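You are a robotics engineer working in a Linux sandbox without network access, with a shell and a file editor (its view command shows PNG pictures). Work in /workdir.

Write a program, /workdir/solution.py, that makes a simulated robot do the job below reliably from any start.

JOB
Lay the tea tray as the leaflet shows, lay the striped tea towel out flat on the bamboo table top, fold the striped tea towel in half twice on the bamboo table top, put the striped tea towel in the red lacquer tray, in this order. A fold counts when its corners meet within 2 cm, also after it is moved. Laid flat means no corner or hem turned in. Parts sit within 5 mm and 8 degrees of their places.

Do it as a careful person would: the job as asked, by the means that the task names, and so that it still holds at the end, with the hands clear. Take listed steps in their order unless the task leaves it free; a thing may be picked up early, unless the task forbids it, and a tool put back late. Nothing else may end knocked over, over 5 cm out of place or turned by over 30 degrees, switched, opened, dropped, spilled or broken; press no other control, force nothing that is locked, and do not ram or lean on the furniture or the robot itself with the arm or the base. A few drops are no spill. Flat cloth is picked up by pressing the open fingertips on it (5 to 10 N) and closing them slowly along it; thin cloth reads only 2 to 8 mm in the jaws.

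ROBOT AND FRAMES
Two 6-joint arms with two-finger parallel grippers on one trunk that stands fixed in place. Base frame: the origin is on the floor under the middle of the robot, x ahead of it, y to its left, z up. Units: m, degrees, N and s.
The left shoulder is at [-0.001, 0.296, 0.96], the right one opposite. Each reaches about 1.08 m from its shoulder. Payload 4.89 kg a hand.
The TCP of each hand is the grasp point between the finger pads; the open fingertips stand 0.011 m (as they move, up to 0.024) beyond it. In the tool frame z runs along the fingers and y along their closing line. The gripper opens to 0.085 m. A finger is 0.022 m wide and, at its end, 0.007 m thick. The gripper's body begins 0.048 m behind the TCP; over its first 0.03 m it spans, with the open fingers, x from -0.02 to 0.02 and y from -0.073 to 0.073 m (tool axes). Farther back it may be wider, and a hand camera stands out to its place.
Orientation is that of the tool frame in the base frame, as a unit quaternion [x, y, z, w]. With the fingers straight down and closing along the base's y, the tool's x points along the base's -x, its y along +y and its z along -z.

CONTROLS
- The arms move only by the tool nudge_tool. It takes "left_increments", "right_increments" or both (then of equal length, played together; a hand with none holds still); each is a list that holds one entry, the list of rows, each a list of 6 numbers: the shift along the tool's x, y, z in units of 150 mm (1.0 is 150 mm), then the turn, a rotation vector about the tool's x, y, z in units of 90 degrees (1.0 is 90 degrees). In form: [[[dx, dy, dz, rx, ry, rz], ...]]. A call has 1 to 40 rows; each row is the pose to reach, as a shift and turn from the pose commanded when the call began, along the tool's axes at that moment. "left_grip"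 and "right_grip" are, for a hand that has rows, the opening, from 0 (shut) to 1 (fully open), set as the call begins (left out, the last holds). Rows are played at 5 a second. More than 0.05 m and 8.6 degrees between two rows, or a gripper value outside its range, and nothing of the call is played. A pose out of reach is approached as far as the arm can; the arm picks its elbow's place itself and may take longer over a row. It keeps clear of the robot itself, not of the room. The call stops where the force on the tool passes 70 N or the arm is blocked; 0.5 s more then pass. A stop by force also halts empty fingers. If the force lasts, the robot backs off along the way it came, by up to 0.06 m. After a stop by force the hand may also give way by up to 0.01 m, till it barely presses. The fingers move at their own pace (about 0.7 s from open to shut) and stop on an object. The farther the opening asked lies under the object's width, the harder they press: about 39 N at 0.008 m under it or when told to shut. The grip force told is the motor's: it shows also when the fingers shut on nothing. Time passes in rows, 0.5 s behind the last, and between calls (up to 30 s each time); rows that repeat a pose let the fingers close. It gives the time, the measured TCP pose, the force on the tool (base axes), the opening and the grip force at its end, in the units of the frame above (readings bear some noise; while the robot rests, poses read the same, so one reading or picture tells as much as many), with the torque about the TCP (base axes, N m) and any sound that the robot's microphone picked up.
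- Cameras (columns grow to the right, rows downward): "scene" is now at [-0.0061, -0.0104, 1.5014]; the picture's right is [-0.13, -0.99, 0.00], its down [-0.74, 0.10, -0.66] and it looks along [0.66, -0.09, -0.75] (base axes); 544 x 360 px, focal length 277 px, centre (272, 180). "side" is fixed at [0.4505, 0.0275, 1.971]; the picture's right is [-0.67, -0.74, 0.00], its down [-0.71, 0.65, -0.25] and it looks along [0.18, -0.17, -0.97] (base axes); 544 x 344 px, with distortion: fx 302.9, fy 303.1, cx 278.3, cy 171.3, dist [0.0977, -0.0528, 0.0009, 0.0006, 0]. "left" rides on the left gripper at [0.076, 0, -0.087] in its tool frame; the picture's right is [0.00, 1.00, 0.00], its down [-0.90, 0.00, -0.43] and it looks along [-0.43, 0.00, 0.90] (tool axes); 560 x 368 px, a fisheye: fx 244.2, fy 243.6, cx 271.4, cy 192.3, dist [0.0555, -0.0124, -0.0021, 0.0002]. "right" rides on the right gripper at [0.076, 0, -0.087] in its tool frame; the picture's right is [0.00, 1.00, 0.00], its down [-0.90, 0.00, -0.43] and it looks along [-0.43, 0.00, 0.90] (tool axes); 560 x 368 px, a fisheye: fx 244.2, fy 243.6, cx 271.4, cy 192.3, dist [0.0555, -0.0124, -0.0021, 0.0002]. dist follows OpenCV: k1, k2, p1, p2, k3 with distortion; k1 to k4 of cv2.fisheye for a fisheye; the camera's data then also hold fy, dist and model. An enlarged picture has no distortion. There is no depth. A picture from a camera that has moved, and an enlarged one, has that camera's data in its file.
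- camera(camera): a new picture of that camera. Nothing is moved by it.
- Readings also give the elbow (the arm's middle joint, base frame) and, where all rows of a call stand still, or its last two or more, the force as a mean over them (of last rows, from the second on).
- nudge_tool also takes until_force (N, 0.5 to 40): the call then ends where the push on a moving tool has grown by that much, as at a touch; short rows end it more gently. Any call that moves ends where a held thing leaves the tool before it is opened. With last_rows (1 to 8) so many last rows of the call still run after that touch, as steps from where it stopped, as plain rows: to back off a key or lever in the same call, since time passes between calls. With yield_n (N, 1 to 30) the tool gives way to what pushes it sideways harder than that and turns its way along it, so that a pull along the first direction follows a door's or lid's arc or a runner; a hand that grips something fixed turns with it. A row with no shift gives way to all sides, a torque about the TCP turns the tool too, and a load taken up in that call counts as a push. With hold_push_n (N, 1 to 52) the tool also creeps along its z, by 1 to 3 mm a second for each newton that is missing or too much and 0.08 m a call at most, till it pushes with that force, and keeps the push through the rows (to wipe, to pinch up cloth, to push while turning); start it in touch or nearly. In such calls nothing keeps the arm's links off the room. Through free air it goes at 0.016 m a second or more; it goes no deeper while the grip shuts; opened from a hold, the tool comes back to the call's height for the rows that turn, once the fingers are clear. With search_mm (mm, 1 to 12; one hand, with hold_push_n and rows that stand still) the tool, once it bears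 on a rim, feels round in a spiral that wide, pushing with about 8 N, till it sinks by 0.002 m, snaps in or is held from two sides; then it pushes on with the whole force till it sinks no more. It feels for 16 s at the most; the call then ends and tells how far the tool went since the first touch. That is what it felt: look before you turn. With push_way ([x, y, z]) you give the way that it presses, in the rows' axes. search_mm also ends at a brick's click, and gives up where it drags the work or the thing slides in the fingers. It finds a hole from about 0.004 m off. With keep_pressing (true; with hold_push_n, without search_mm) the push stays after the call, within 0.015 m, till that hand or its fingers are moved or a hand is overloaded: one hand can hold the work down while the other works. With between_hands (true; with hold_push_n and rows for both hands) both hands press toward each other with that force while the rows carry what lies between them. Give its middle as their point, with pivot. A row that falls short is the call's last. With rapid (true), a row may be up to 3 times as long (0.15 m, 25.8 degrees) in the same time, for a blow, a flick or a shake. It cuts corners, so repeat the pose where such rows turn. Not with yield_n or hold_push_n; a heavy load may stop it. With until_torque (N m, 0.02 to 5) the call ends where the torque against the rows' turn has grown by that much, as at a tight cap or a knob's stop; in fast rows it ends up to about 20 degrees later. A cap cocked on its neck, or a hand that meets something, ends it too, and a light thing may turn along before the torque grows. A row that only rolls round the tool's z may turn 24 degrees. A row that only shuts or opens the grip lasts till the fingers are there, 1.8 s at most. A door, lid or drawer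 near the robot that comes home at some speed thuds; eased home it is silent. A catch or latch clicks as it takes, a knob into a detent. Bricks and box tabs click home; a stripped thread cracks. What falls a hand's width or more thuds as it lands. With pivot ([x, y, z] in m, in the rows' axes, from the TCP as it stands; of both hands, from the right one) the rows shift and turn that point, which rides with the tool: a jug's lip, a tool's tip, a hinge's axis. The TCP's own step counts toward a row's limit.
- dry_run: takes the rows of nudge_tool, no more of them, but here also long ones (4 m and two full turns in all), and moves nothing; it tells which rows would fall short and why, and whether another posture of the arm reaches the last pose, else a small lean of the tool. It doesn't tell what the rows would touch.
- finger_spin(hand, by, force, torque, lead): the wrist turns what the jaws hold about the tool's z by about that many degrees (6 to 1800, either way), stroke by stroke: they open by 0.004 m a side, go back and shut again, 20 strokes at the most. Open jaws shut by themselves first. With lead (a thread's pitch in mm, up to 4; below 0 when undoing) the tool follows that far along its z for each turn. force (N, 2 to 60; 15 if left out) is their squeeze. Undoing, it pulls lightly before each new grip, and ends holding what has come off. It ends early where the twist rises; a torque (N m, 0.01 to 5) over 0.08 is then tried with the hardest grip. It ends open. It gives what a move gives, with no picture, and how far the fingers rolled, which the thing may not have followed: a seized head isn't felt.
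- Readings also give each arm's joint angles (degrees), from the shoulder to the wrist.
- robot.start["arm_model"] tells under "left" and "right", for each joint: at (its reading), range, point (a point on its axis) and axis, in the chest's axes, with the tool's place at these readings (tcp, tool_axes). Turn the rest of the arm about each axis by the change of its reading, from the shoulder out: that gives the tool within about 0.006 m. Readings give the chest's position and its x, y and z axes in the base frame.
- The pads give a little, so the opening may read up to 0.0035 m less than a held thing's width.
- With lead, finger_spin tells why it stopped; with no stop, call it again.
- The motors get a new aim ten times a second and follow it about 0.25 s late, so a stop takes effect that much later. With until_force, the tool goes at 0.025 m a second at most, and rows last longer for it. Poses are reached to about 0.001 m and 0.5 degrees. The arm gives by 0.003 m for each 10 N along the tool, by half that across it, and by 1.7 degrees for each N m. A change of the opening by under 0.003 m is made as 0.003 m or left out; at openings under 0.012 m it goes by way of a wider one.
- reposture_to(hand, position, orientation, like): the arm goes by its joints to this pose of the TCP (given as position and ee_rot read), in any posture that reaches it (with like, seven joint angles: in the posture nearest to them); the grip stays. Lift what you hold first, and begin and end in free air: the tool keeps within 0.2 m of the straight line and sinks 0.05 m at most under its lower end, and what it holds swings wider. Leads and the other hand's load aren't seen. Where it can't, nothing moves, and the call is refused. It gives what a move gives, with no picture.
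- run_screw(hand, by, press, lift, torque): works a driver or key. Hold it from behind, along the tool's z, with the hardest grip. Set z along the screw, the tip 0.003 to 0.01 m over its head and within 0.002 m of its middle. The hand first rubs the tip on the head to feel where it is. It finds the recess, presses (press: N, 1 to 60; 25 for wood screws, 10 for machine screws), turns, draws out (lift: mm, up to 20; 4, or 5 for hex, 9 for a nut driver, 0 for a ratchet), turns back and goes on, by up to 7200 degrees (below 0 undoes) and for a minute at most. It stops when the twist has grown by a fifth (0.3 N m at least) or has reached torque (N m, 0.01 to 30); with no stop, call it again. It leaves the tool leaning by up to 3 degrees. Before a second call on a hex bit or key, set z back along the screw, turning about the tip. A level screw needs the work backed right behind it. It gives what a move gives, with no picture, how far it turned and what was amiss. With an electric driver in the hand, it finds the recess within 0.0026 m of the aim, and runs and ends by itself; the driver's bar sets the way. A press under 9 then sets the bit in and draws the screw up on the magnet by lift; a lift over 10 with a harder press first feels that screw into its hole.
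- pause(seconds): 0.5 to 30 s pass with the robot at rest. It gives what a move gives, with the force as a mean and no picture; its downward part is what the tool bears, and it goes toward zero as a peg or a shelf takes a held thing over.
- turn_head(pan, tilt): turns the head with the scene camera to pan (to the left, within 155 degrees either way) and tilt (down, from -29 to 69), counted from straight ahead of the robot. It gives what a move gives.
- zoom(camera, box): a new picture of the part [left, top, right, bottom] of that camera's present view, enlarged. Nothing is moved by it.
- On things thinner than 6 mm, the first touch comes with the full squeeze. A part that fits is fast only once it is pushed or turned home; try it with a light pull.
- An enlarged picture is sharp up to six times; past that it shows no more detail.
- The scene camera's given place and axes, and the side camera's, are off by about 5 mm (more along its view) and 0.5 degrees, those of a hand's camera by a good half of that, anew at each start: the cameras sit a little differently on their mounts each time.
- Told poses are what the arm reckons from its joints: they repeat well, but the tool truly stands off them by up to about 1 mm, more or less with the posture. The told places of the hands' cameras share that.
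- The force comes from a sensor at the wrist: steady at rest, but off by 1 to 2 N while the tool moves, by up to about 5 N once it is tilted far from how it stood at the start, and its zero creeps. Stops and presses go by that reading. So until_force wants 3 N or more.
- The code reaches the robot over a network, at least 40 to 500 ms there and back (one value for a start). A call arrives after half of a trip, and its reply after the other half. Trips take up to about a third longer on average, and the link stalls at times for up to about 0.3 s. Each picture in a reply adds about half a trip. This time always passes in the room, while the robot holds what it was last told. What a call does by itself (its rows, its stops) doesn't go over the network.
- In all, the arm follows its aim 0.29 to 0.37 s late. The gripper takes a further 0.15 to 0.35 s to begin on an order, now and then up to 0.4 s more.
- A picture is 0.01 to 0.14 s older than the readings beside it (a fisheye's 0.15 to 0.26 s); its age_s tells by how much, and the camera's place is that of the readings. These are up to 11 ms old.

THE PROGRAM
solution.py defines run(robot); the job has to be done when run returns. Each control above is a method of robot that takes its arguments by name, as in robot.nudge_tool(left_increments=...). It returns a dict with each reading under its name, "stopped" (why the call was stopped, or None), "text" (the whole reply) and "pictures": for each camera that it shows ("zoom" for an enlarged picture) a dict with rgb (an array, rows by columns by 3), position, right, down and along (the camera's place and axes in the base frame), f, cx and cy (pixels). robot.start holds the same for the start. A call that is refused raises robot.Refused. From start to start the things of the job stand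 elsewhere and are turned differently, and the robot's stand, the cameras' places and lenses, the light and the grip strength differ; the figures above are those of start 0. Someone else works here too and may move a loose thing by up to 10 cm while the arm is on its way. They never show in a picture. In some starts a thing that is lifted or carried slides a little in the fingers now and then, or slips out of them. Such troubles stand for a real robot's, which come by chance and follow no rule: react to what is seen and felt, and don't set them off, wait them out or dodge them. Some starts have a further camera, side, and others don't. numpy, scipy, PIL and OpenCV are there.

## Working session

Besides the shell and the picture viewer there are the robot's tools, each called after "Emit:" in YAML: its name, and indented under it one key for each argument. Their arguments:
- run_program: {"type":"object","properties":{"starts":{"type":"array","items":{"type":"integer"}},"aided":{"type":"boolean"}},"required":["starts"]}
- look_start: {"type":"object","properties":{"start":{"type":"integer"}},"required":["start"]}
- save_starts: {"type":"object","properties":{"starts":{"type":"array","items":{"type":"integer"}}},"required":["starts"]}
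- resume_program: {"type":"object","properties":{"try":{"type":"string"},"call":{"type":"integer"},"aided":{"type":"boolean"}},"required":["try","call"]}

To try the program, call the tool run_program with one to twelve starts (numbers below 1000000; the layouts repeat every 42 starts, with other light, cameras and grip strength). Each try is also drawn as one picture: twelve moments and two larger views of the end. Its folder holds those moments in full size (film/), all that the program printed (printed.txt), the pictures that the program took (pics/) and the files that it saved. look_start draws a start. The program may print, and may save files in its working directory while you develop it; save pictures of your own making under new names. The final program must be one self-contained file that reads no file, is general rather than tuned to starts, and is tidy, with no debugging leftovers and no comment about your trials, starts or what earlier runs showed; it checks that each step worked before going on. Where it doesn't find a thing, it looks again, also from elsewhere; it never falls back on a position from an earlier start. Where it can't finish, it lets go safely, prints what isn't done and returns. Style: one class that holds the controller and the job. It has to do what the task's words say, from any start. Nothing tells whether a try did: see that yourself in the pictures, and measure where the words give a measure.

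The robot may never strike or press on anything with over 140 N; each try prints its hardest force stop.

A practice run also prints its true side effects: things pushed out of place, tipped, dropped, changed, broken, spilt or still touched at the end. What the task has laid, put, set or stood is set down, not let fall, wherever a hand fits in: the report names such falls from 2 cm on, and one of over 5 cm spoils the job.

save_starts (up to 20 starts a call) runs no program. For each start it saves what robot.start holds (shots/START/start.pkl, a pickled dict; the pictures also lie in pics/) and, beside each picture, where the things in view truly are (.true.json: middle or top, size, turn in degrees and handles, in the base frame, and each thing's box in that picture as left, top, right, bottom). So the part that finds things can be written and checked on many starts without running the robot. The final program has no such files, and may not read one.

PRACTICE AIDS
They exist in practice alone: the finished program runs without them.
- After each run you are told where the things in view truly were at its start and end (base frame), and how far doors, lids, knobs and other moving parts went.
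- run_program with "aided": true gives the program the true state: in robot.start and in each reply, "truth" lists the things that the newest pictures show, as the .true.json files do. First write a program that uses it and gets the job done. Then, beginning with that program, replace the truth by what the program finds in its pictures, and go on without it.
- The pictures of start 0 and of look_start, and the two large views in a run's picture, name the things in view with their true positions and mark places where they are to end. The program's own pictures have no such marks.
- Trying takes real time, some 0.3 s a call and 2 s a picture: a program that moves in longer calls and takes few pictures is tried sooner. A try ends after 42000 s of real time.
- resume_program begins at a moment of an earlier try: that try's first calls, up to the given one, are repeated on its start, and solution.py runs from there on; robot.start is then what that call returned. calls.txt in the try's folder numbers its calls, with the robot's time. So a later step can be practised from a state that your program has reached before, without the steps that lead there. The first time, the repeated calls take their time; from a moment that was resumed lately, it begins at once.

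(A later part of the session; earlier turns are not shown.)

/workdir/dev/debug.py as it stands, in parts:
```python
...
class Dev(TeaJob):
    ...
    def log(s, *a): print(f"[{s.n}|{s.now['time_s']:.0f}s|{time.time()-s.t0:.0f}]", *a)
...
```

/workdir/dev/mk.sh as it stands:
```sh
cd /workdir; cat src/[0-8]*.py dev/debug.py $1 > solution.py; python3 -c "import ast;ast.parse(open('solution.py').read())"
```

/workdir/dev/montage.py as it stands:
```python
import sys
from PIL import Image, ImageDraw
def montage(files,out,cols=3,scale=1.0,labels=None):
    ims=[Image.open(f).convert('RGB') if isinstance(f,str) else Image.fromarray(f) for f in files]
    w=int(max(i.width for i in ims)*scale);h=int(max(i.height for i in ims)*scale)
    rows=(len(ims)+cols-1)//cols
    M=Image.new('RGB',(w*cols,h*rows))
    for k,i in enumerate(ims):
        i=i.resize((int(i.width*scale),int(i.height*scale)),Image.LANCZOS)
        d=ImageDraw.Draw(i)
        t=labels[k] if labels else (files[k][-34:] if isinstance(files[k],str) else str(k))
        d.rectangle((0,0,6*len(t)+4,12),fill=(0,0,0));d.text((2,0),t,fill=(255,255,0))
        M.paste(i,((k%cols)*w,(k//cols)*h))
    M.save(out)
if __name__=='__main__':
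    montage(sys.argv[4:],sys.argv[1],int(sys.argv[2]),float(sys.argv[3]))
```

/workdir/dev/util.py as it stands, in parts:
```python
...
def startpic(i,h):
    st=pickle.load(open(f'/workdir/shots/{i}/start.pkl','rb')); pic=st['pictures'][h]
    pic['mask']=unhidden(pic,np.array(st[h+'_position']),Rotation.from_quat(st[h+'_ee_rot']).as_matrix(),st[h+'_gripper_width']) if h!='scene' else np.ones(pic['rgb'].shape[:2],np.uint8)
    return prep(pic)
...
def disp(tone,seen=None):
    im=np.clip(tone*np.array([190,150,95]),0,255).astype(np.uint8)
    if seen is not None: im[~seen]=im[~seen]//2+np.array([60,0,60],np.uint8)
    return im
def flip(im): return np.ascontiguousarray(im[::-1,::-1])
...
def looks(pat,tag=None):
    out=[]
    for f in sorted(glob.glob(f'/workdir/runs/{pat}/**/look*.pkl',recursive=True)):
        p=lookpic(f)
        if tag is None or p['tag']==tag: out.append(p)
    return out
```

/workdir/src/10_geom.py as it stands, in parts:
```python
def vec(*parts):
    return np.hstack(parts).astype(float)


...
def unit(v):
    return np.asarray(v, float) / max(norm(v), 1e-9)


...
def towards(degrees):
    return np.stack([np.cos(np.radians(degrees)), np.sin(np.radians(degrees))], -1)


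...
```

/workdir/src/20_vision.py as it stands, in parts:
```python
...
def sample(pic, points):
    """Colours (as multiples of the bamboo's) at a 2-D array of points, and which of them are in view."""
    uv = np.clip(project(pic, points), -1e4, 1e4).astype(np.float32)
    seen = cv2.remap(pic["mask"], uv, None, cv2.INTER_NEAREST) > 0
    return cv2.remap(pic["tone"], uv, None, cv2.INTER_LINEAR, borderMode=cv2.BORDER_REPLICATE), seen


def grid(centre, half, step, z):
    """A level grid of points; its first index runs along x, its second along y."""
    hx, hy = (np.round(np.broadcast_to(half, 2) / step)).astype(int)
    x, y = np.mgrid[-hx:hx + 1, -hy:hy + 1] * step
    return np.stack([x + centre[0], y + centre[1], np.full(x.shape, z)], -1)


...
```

Emit:
run_program:
  starts: [10,5,27]
  aided: true

```text
start 10: the program ran to its end; ended at 47 s after 26 calls; force stops 0; side effects: none; picture: runs/006_start10/film.png
truly, at the start (base frame, m): clay teapot middle [0.588, -0.506, 0.767], turned -95.0 degrees; teapot lid middle [0.584, -0.178, 0.754], turned 152.0 degrees; small tea cup middle [0.484, -0.361, 0.756], turned -58.0 degrees; small tea cup middle [0.478, -0.532, 0.756], turned -94.0 degrees; small tea cup middle [0.648, -0.265, 0.756], turned -70.0 degrees; striped tea towel middle [0.736, -0.092, 0.759], its own corners [[0.753, 0.025, 0.741], [0.695, -0.088, 0.741], [0.733, -0.199, 0.741], [0.859, -0.026, 0.741]], 26% lying open; bamboo table top top [0.784, -0.12, 0.74], turned -90.0 degrees; towel tray top [0.689, 0.199, 0.744], turned -96.0 degrees; red lacquer tray middle [0.689, 0.199, 0.749], turned -96.0 degrees; tea tray middle [0.734, -0.435, 0.751], turned -90.0 degrees
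truly, at the end (base frame, m): clay teapot middle [0.588, -0.506, 0.767], turned -95.0 degrees; teapot lid middle [0.584, -0.178, 0.754], turned 152.0 degrees; small tea cup middle [0.484, -0.361, 0.756], turned -58.0 degrees; small tea cup middle [0.478, -0.532, 0.756], turned -94.0 degrees; small tea cup middle [0.648, -0.265, 0.756], turned -70.0 degrees; striped tea towel middle [0.736, -0.092, 0.759], its own corners [[0.753, 0.025, 0.741], [0.695, -0.088, 0.741], [0.733, -0.199, 0.741], [0.859, -0.026, 0.741]], 26% lying open; bamboo table top top [0.784, -0.12, 0.74], turned -90.0 degrees; towel tray top [0.689, 0.199, 0.744], turned -96.0 degrees; tea tray middle [0.734, -0.435, 0.751], turned -90.0 degrees
[7|11s|18] [  0.7338  -0.4647   0.9129 -89.9177   0.0958 -19.9502]
[9|16s|24] [ 0.7645 -0.4353  0.9128  0.1151 -0.105  -9.7559]
[11|21s|30] [ 0.7335 -0.4051  0.9132 89.9189 -0.0847 -5.1057]
[13|24s|35] [  0.5883  -0.471    0.8864  89.6731   0.1194 -15.1147]
[15|28s|41] [ 0.5825 -0.1422  0.8741 90.4049 -0.2427 -0.0818]
[17|31s|46] [ 0.483  -0.3261  0.8752 89.8379  0.1621 -0.0002]

start 5: the program ran to its end; ended at 22 s after 18 calls; force stops 0; side effects: none; picture: runs/006_start5/film.png
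truly, at the start (base frame, m): clay teapot middle [0.679, -0.547, 0.767], turned 61.0 degrees; teapot lid middle [0.572, -0.613, 0.754], turned 145.0 degrees; small tea cup middle [0.552, -0.524, 0.756], turned 69.0 degrees; small tea cup middle [0.609, -0.358, 0.756], turned 66.0 degrees; small tea cup middle [0.712, -0.301, 0.756], turned 77.0 degrees; striped tea towel middle [0.787, -0.189, 0.76], its own corners [[0.755, -0.068, 0.741], [0.753, -0.191, 0.741], [0.815, -0.295, 0.741], [0.907, -0.181, 0.741]], 24% lying open; bamboo table top top [0.884, -0.22, 0.74], turned -90.0 degrees; towel tray top [0.781, 0.077, 0.744], turned -109.0 degrees; red lacquer tray middle [0.781, 0.077, 0.749], turned -109.0 degrees
truly, at the end (base frame, m): clay teapot middle [0.679, -0.547, 0.767], turned 61.0 degrees; teapot lid middle [0.572, -0.613, 0.754], turned 145.0 degrees; small tea cup middle [0.552, -0.524, 0.756], turned 69.0 degrees; small tea cup middle [0.609, -0.358, 0.756], turned 66.0 degrees; small tea cup middle [0.712, -0.301, 0.756], turned 77.0 degrees; striped tea towel middle [0.787, -0.189, 0.76], its own corners [[0.755, -0.068, 0.741], [0.753, -0.191, 0.741], [0.815, -0.295, 0.741], [0.907, -0.181, 0.741]], 24% lying open; bamboo table top top [0.884, -0.22, 0.74], turned -90.0 degrees; towel tray top [0.781, 0.077, 0.744], turned -109.0 degrees; tea tray middle [0.834, -0.535, 0.751], turned -90.0 degrees; red lacquer tray middle [0.781, 0.077, 0.749], turned -109.0 degrees
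[7|9s|15] [  0.8341  -0.5642   0.9138 -89.9183  -0.0706 -14.8629]
[9|13s|21] [ 0.8638 -0.5358  0.9126  0.1147  0.1197 -5.0437]
[11|16s|26] [ 0.8348 -0.5046  0.9131 89.8379 -0.243   0.0814]
[13|18s|30] [ 0.6786 -0.5119  0.8864 89.6758  0.3242 -0.0009]
[15|20s|33] [  0.5717  -0.5785   0.8742  90.3255   0.0291 -10.2273]
[17|22s|37] [ 0.5524 -0.4889  0.8765 90.     -0.3242  0.1621]

start 27: the program ran to its end; ended at 36 s after 26 calls; force stops 0; side effects: none; picture: runs/006_start27/film.png
truly, at the start (base frame, m): clay teapot middle [0.587, -0.589, 0.767], turned -121.0 degrees; teapot lid middle [0.465, -0.662, 0.754], turned -166.0 degrees; small tea cup middle [0.48, -0.55, 0.756], turned 99.0 degrees; small tea cup middle [0.543, -0.259, 0.756], turned 128.0 degrees; small tea cup middle [0.591, -0.427, 0.756], turned 79.0 degrees; striped tea towel middle [0.683, -0.184, 0.76], its own corners [[0.679, -0.062, 0.741], [0.641, -0.175, 0.741], [0.681, -0.297, 0.741], [0.739, -0.103, 0.761]], 25% lying open; bamboo table top top [0.784, -0.22, 0.74], turned -90.0 degrees; towel tray top [0.666, 0.101, 0.744], turned -99.0 degrees; red lacquer tray middle [0.666, 0.101, 0.749], turned -99.0 degrees
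truly, at the end (base frame, m): clay teapot middle [0.587, -0.589, 0.767], turned -121.0 degrees; teapot lid middle [0.465, -0.662, 0.754], turned -166.0 degrees; small tea cup middle [0.48, -0.55, 0.756], turned 99.0 degrees; small tea cup middle [0.543, -0.259, 0.756], turned 128.0 degrees; small tea cup middle [0.591, -0.427, 0.756], turned 79.0 degrees; striped tea towel middle [0.683, -0.184, 0.76], its own corners [[0.679, -0.062, 0.741], [0.641, -0.175, 0.741], [0.681, -0.297, 0.741], [0.739, -0.103, 0.761]], 25% lying open; bamboo table top top [0.784, -0.22, 0.74], turned -90.0 degrees; towel tray top [0.666, 0.101, 0.744], turned -99.0 degrees; tea tray middle [0.734, -0.535, 0.751], turned -90.0 degrees
[7|9s|16] [  0.7343  -0.5649   0.9128 -90.       0.     -10.0659]
[9|13s|22] [ 0.7639 -0.5354  0.9138 -0.1147  0.2245 -4.815 ]
[11|17s|29] [ 0.7335 -0.5052  0.913  89.8379 -0.0005 -0.3242]
[13|20s|32] [ 0.5871 -0.554   0.8871 90.0811  0.0034 -4.863 ]
[15|22s|36] [  0.465   -0.6272   0.8746  89.9151   0.0565 -34.8193]
[17|24s|41] [ 0.4803 -0.5148  0.8757 90.     -0.1621  0.    ]
```

```bash
cd /workdir; ls runs/*/ | tail -30
```

```text
look010.pkl
look012.pkl
look014.pkl
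look016.pkl
look018.pkl
look021.pkl
look022.pkl
look023.pkl
look024.pkl
look025.pkl
look026.pkl
pics
printed.txt
solution.py

runs/006_start5/:
calls.txt
film
film.png
look002.pkl
look006.pkl
look008.pkl
look010.pkl
look012.pkl
look014.pkl
look016.pkl
look018.pkl
pics
printed.txt
solution.py
```

```bash
cd /workdir
cat > dev/t3.py <<'E'
exec(open('dev/util.py').read())
L=looks('006_start27')+looks('006_start10','side')
ims=[]
for p in L:
    im=disp(p['tone']); c=cv2.findContours(p['mask'],cv2.RETR_LIST,cv2.CHAIN_APPROX_NONE)[0]; cv2.drawContours(im,c,-1,(255,0,255),1)
    ims.append(flip(im) if p['tag']=='side' else im); print(p['file'][-24:],p['tag'],im.shape,p['f'])
montage(ims,'view/m.jpg',5,.65)
E
python3 dev/t3.py;  python3 dev/montage.py view/m2.jpg 3 1 runs/006_*/pics/00[45]_zoom.png
```

```text
/006_start27/look002.pkl survey (368, 560, 3) 244.2
/006_start27/look006.pkl survey (368, 560, 3) 244.2
/006_start27/look008.pkl cal (560, 560, 3) 473.5
/006_start27/look010.pkl cal (560, 560, 3) 531.4
/006_start27/look012.pkl cal (560, 560, 3) 535.0
/006_start27/look014.pkl pot (560, 560, 3) 690.7
/006_start27/look016.pkl lid (560, 560, 3) 1308.8
/006_start27/look018.pkl cup (560, 560, 3) 1095.7
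/006_start27/look021.pkl side (368, 560, 3) 244.2
/006_start27/look022.pkl side (560, 560, 3) 1724.5
/006_start27/look023.pkl side (560, 560, 3) 1834.1
/006_start27/look024.pkl side (560, 560, 3) 1900.8
/006_start27/look025.pkl side (560, 560, 3) 598.7
/006_start27/look026.pkl side (560, 560, 3) 1634.5
/006_start10/look021.pkl side (368, 560, 3) 244.2
/006_start10/look022.pkl side (560, 560, 3) 1406.1
/006_start10/look023.pkl side (560, 560, 3) 130.5
/006_start10/look024.pkl side (560, 560, 3) 1288.8
/006_start10/look025.pkl side (560, 560, 3) 1910.7
/006_start10/look026.pkl side (560, 560, 3) 704.4
```

View /workdir/view/m.jpg

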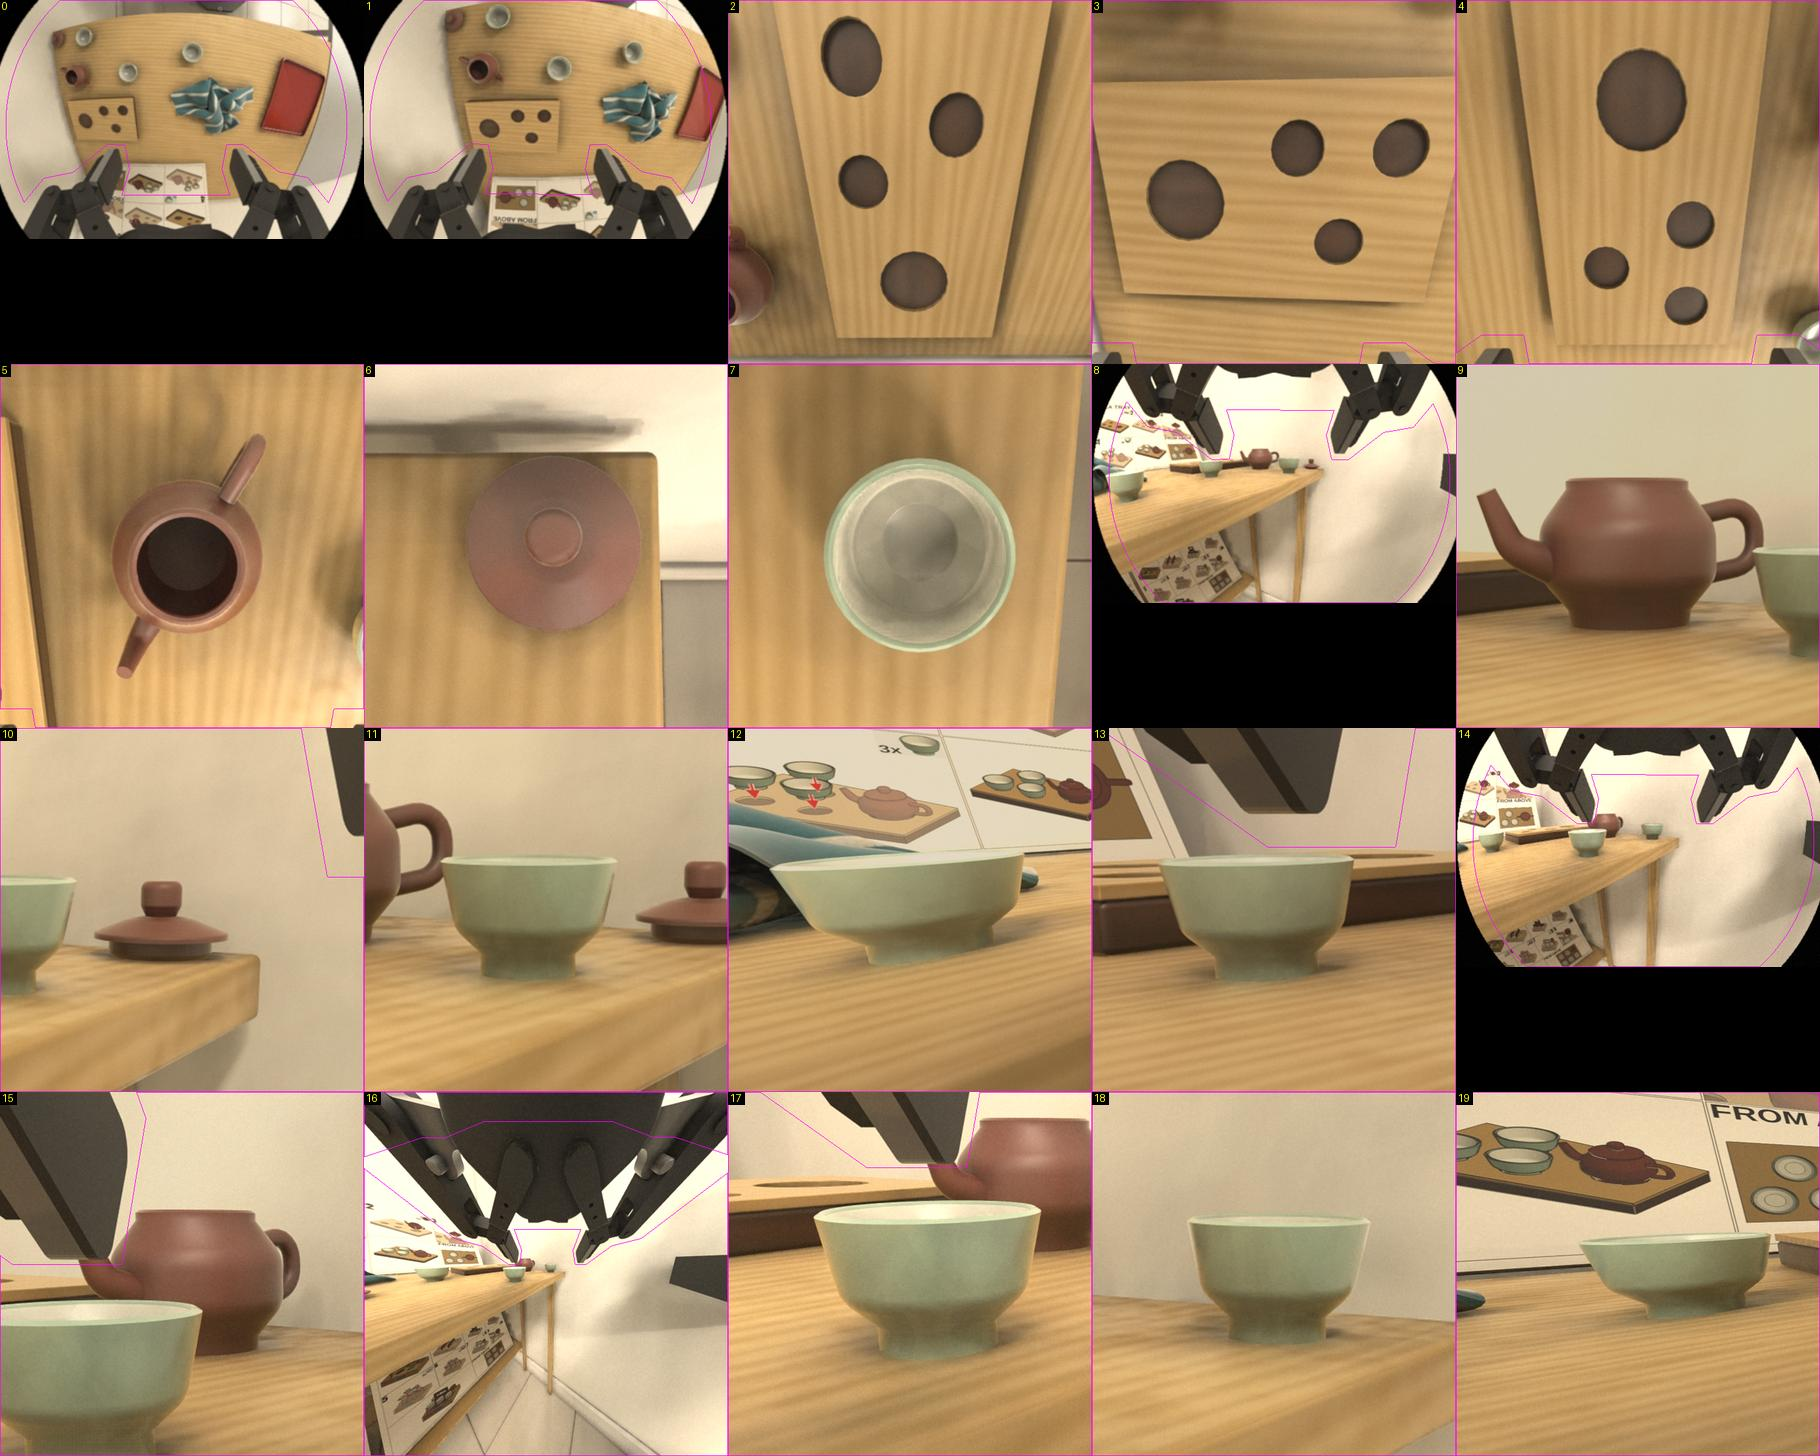

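View /workdir/view/m2.jpg

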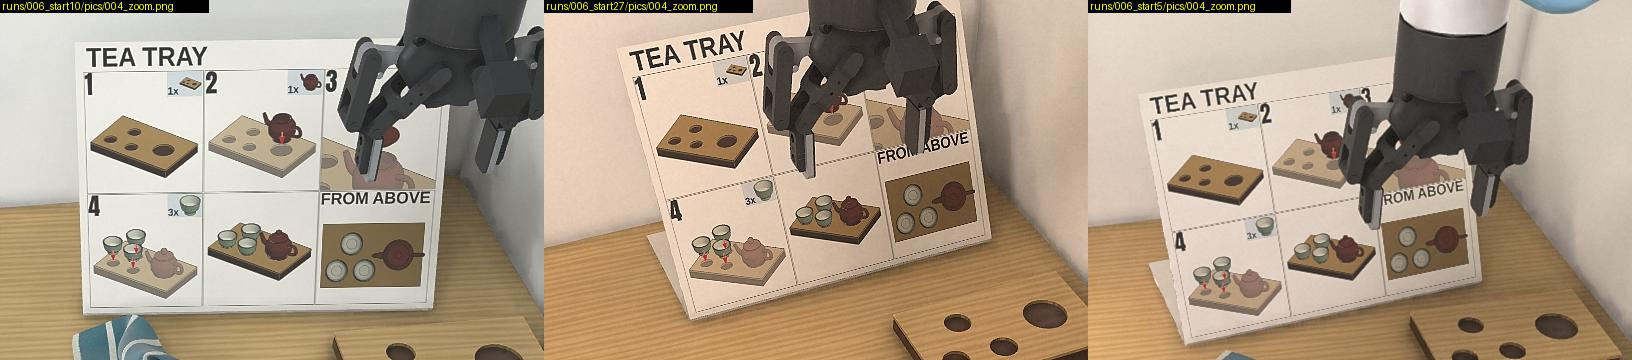

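```bash
cd /workdir; cat > dev/t4.py <<'E'
exec(open('dev/util.py').read())
L=looks('006_start27','side'); ims=[]
for p,name,hw in ((L[1],'clay teapot',.07),(L[2],'teapot lid',.03),(L[3],'small tea cup',.03)):
    t=p['truth'][name][0]; c=vec(t['centre'][:2],.74)
    if name=='small tea cup': c=vec(.48,-.55,.74)
    d=vec(towards(t['yaw']+180),0) if 'clay' in name else unit(np.cross(c-p['position'],Z))
    z,u=np.mgrid[.065:-.01:-.0001667,-hw:hw:.0001667]
    im=disp(sample(p,c+u[...,None]*d+z[...,None]*Z)[0]*1.3)
    im[30::60]=(0,0,255); im[:,::60]=(0,0,255); ims.append(im)
im=np.array(Image.open('runs/003_start2/pics/001_zoom.png').convert('RGB'))
H=cv2.getPerspectiveTransform(np.float32([[514,346],[682.5,342],[674,449],[508,454]])/1.5,np.float32([[20,20],[470,20],[470,300],[20,300]]))
w=np.zeros((320,sum(i.shape[1] for i in ims),3),np.uint8); w[:,:520]=cv2.warpPerspective(im,H,(520,320),flags=cv2.INTER_CUBIC); w[160,:520:4]=255
Image.fromarray(np.vstack([np.hstack(ims),w])).save('view/m.jpg')
for r in ('006_start27','006_start10','006_start5'):
  for p in looks(r,'cal'):
    T=p['truth']['bamboo table top'][0]['top']; tray=vec(T[0]-.05,T[1]-.315)
    G=grid(tray,(.06,.105),.0003,.763); t,s=sample(p,G)
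    m=t[...,0]<.72*np.median(t[...,0]); lab,n=ndimage.label(m)
    out=[(*(G[lab==k].mean(0)[:2]-tray)*1000,np.sqrt((lab==k).sum()/np.pi)*.3) for k in range(1,n+1) if (lab==k).sum()>3000]
    o=np.array(sorted(out,key=lambda o:o[1])); print(o.round(1).tolist())
E
python3 dev/t4.py
```

```text
[[-1.2, -54.0, 26.9], [-34.8, 20.4, 16.5], [24.5, 52.0, 16.4], [-35.1, 82.9, 16.5]]
[[-3.7, -56.8, 26.9], [-37.1, 17.6, 16.5], [22.4, 49.1, 16.5], [-37.3, 80.4, 16.6]]
[[-1.1, -59.5, 27.0], [-34.6, 15.1, 16.6], [24.9, 46.5, 16.5], [-34.8, 77.8, 16.5]]
[[-1.3, -56.2, 26.7], [-34.1, 17.5, 16.4], [24.8, 48.3, 16.3], [-32.3, 85.1, 19.5]]
[[-3.3, -57.6, 26.8], [-36.1, 16.4, 16.3], [22.8, 47.2, 16.3], [-35.9, 78.3, 16.4]]
[[-1.9, -59.1, 26.8], [-34.6, 14.9, 16.5], [24.4, 45.8, 16.4], [-34.5, 76.9, 16.4]]
[[-1.2, -58.4, 27.0], [-34.8, 16.5, 16.6], [24.9, 48.2, 16.6], [-34.7, 84.2, 19.1]]
[[-1.5, -60.2, 27.0], [-35.3, 14.5, 16.6], [24.4, 46.3, 16.6], [-35.6, 77.3, 16.6]]
[[0.4, -61.1, 27.1], [-33.2, 13.8, 16.6], [26.7, 45.5, 16.7], [-33.3, 76.6, 16.6]]
```

View /workdir/view/m.jpg

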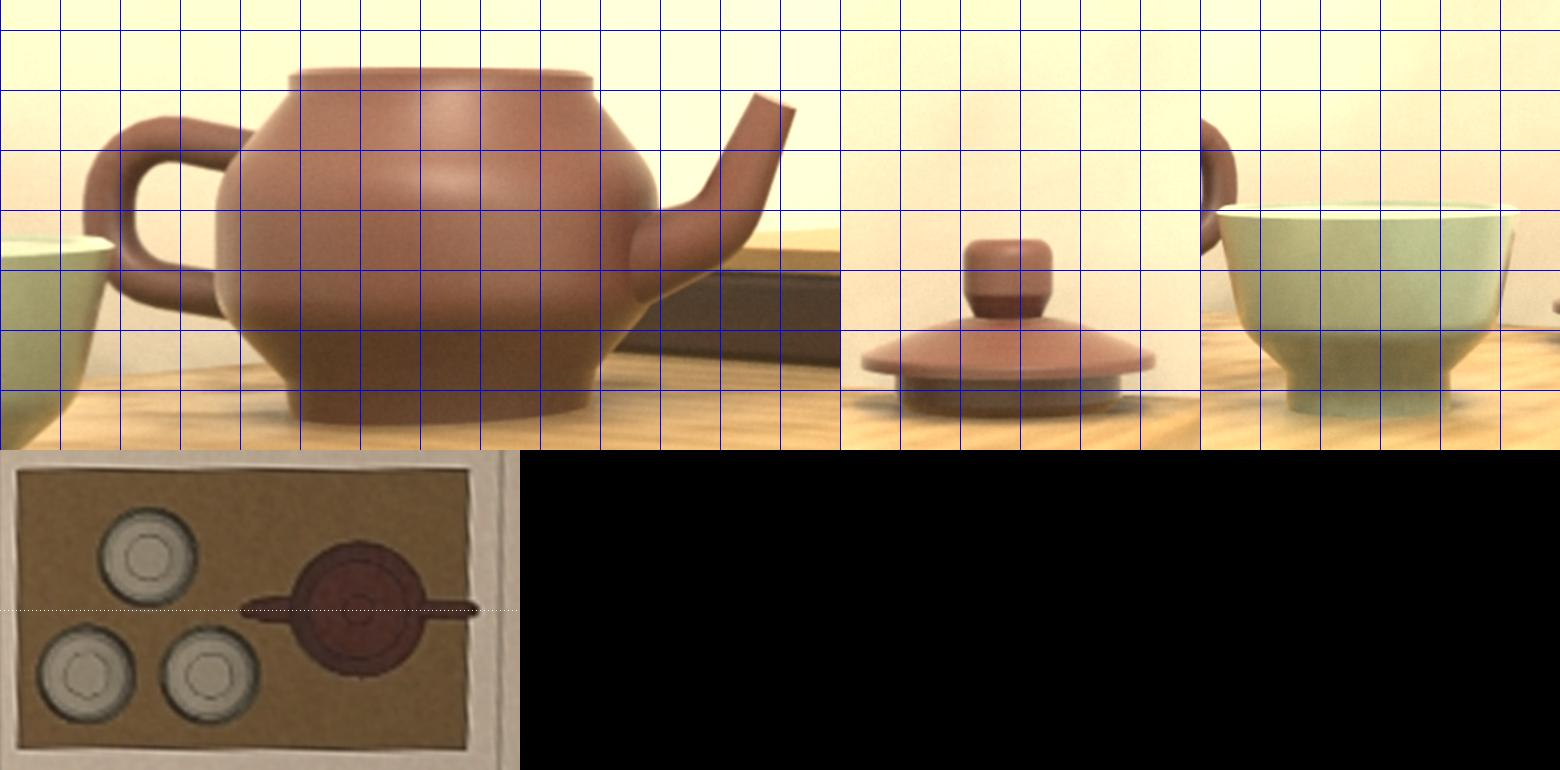

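```bash
cd /workdir
cat > dev/t5.py <<'E'
exec(open('dev/util.py').read())
L=[looks(r,'survey')[0] for r in ('006_start27','006_start10','006_start5')]+[startpic(1,'right')]
ims=[]
def cm(a,lo,hi): return cv2.applyColorMap(np.clip((a-lo)/(hi-lo)*255,0,255).astype(np.uint8),cv2.COLORMAP_TURBO)[...,::-1]
for p in L:
    t,s=sample(p,grid((.68,-.25),(.28,.5),.0018,.75)); l=np.log(t)
    ims+= [flip(disp(t,s)),flip(cm(l[...,1]-l[...,0],-.5,.5)),flip(cm(l[...,2]-l[...,1],-.2,.8))]
for i in ims[1:3]: i[:8]=cm(np.tile(np.floor(np.linspace(0,9.99,i.shape[1]))+.5,(8,1)),0,10)
montage(ims,'view/m.jpg',3,1)
E
python3 dev/t5.py
```

```text
(no output)
```

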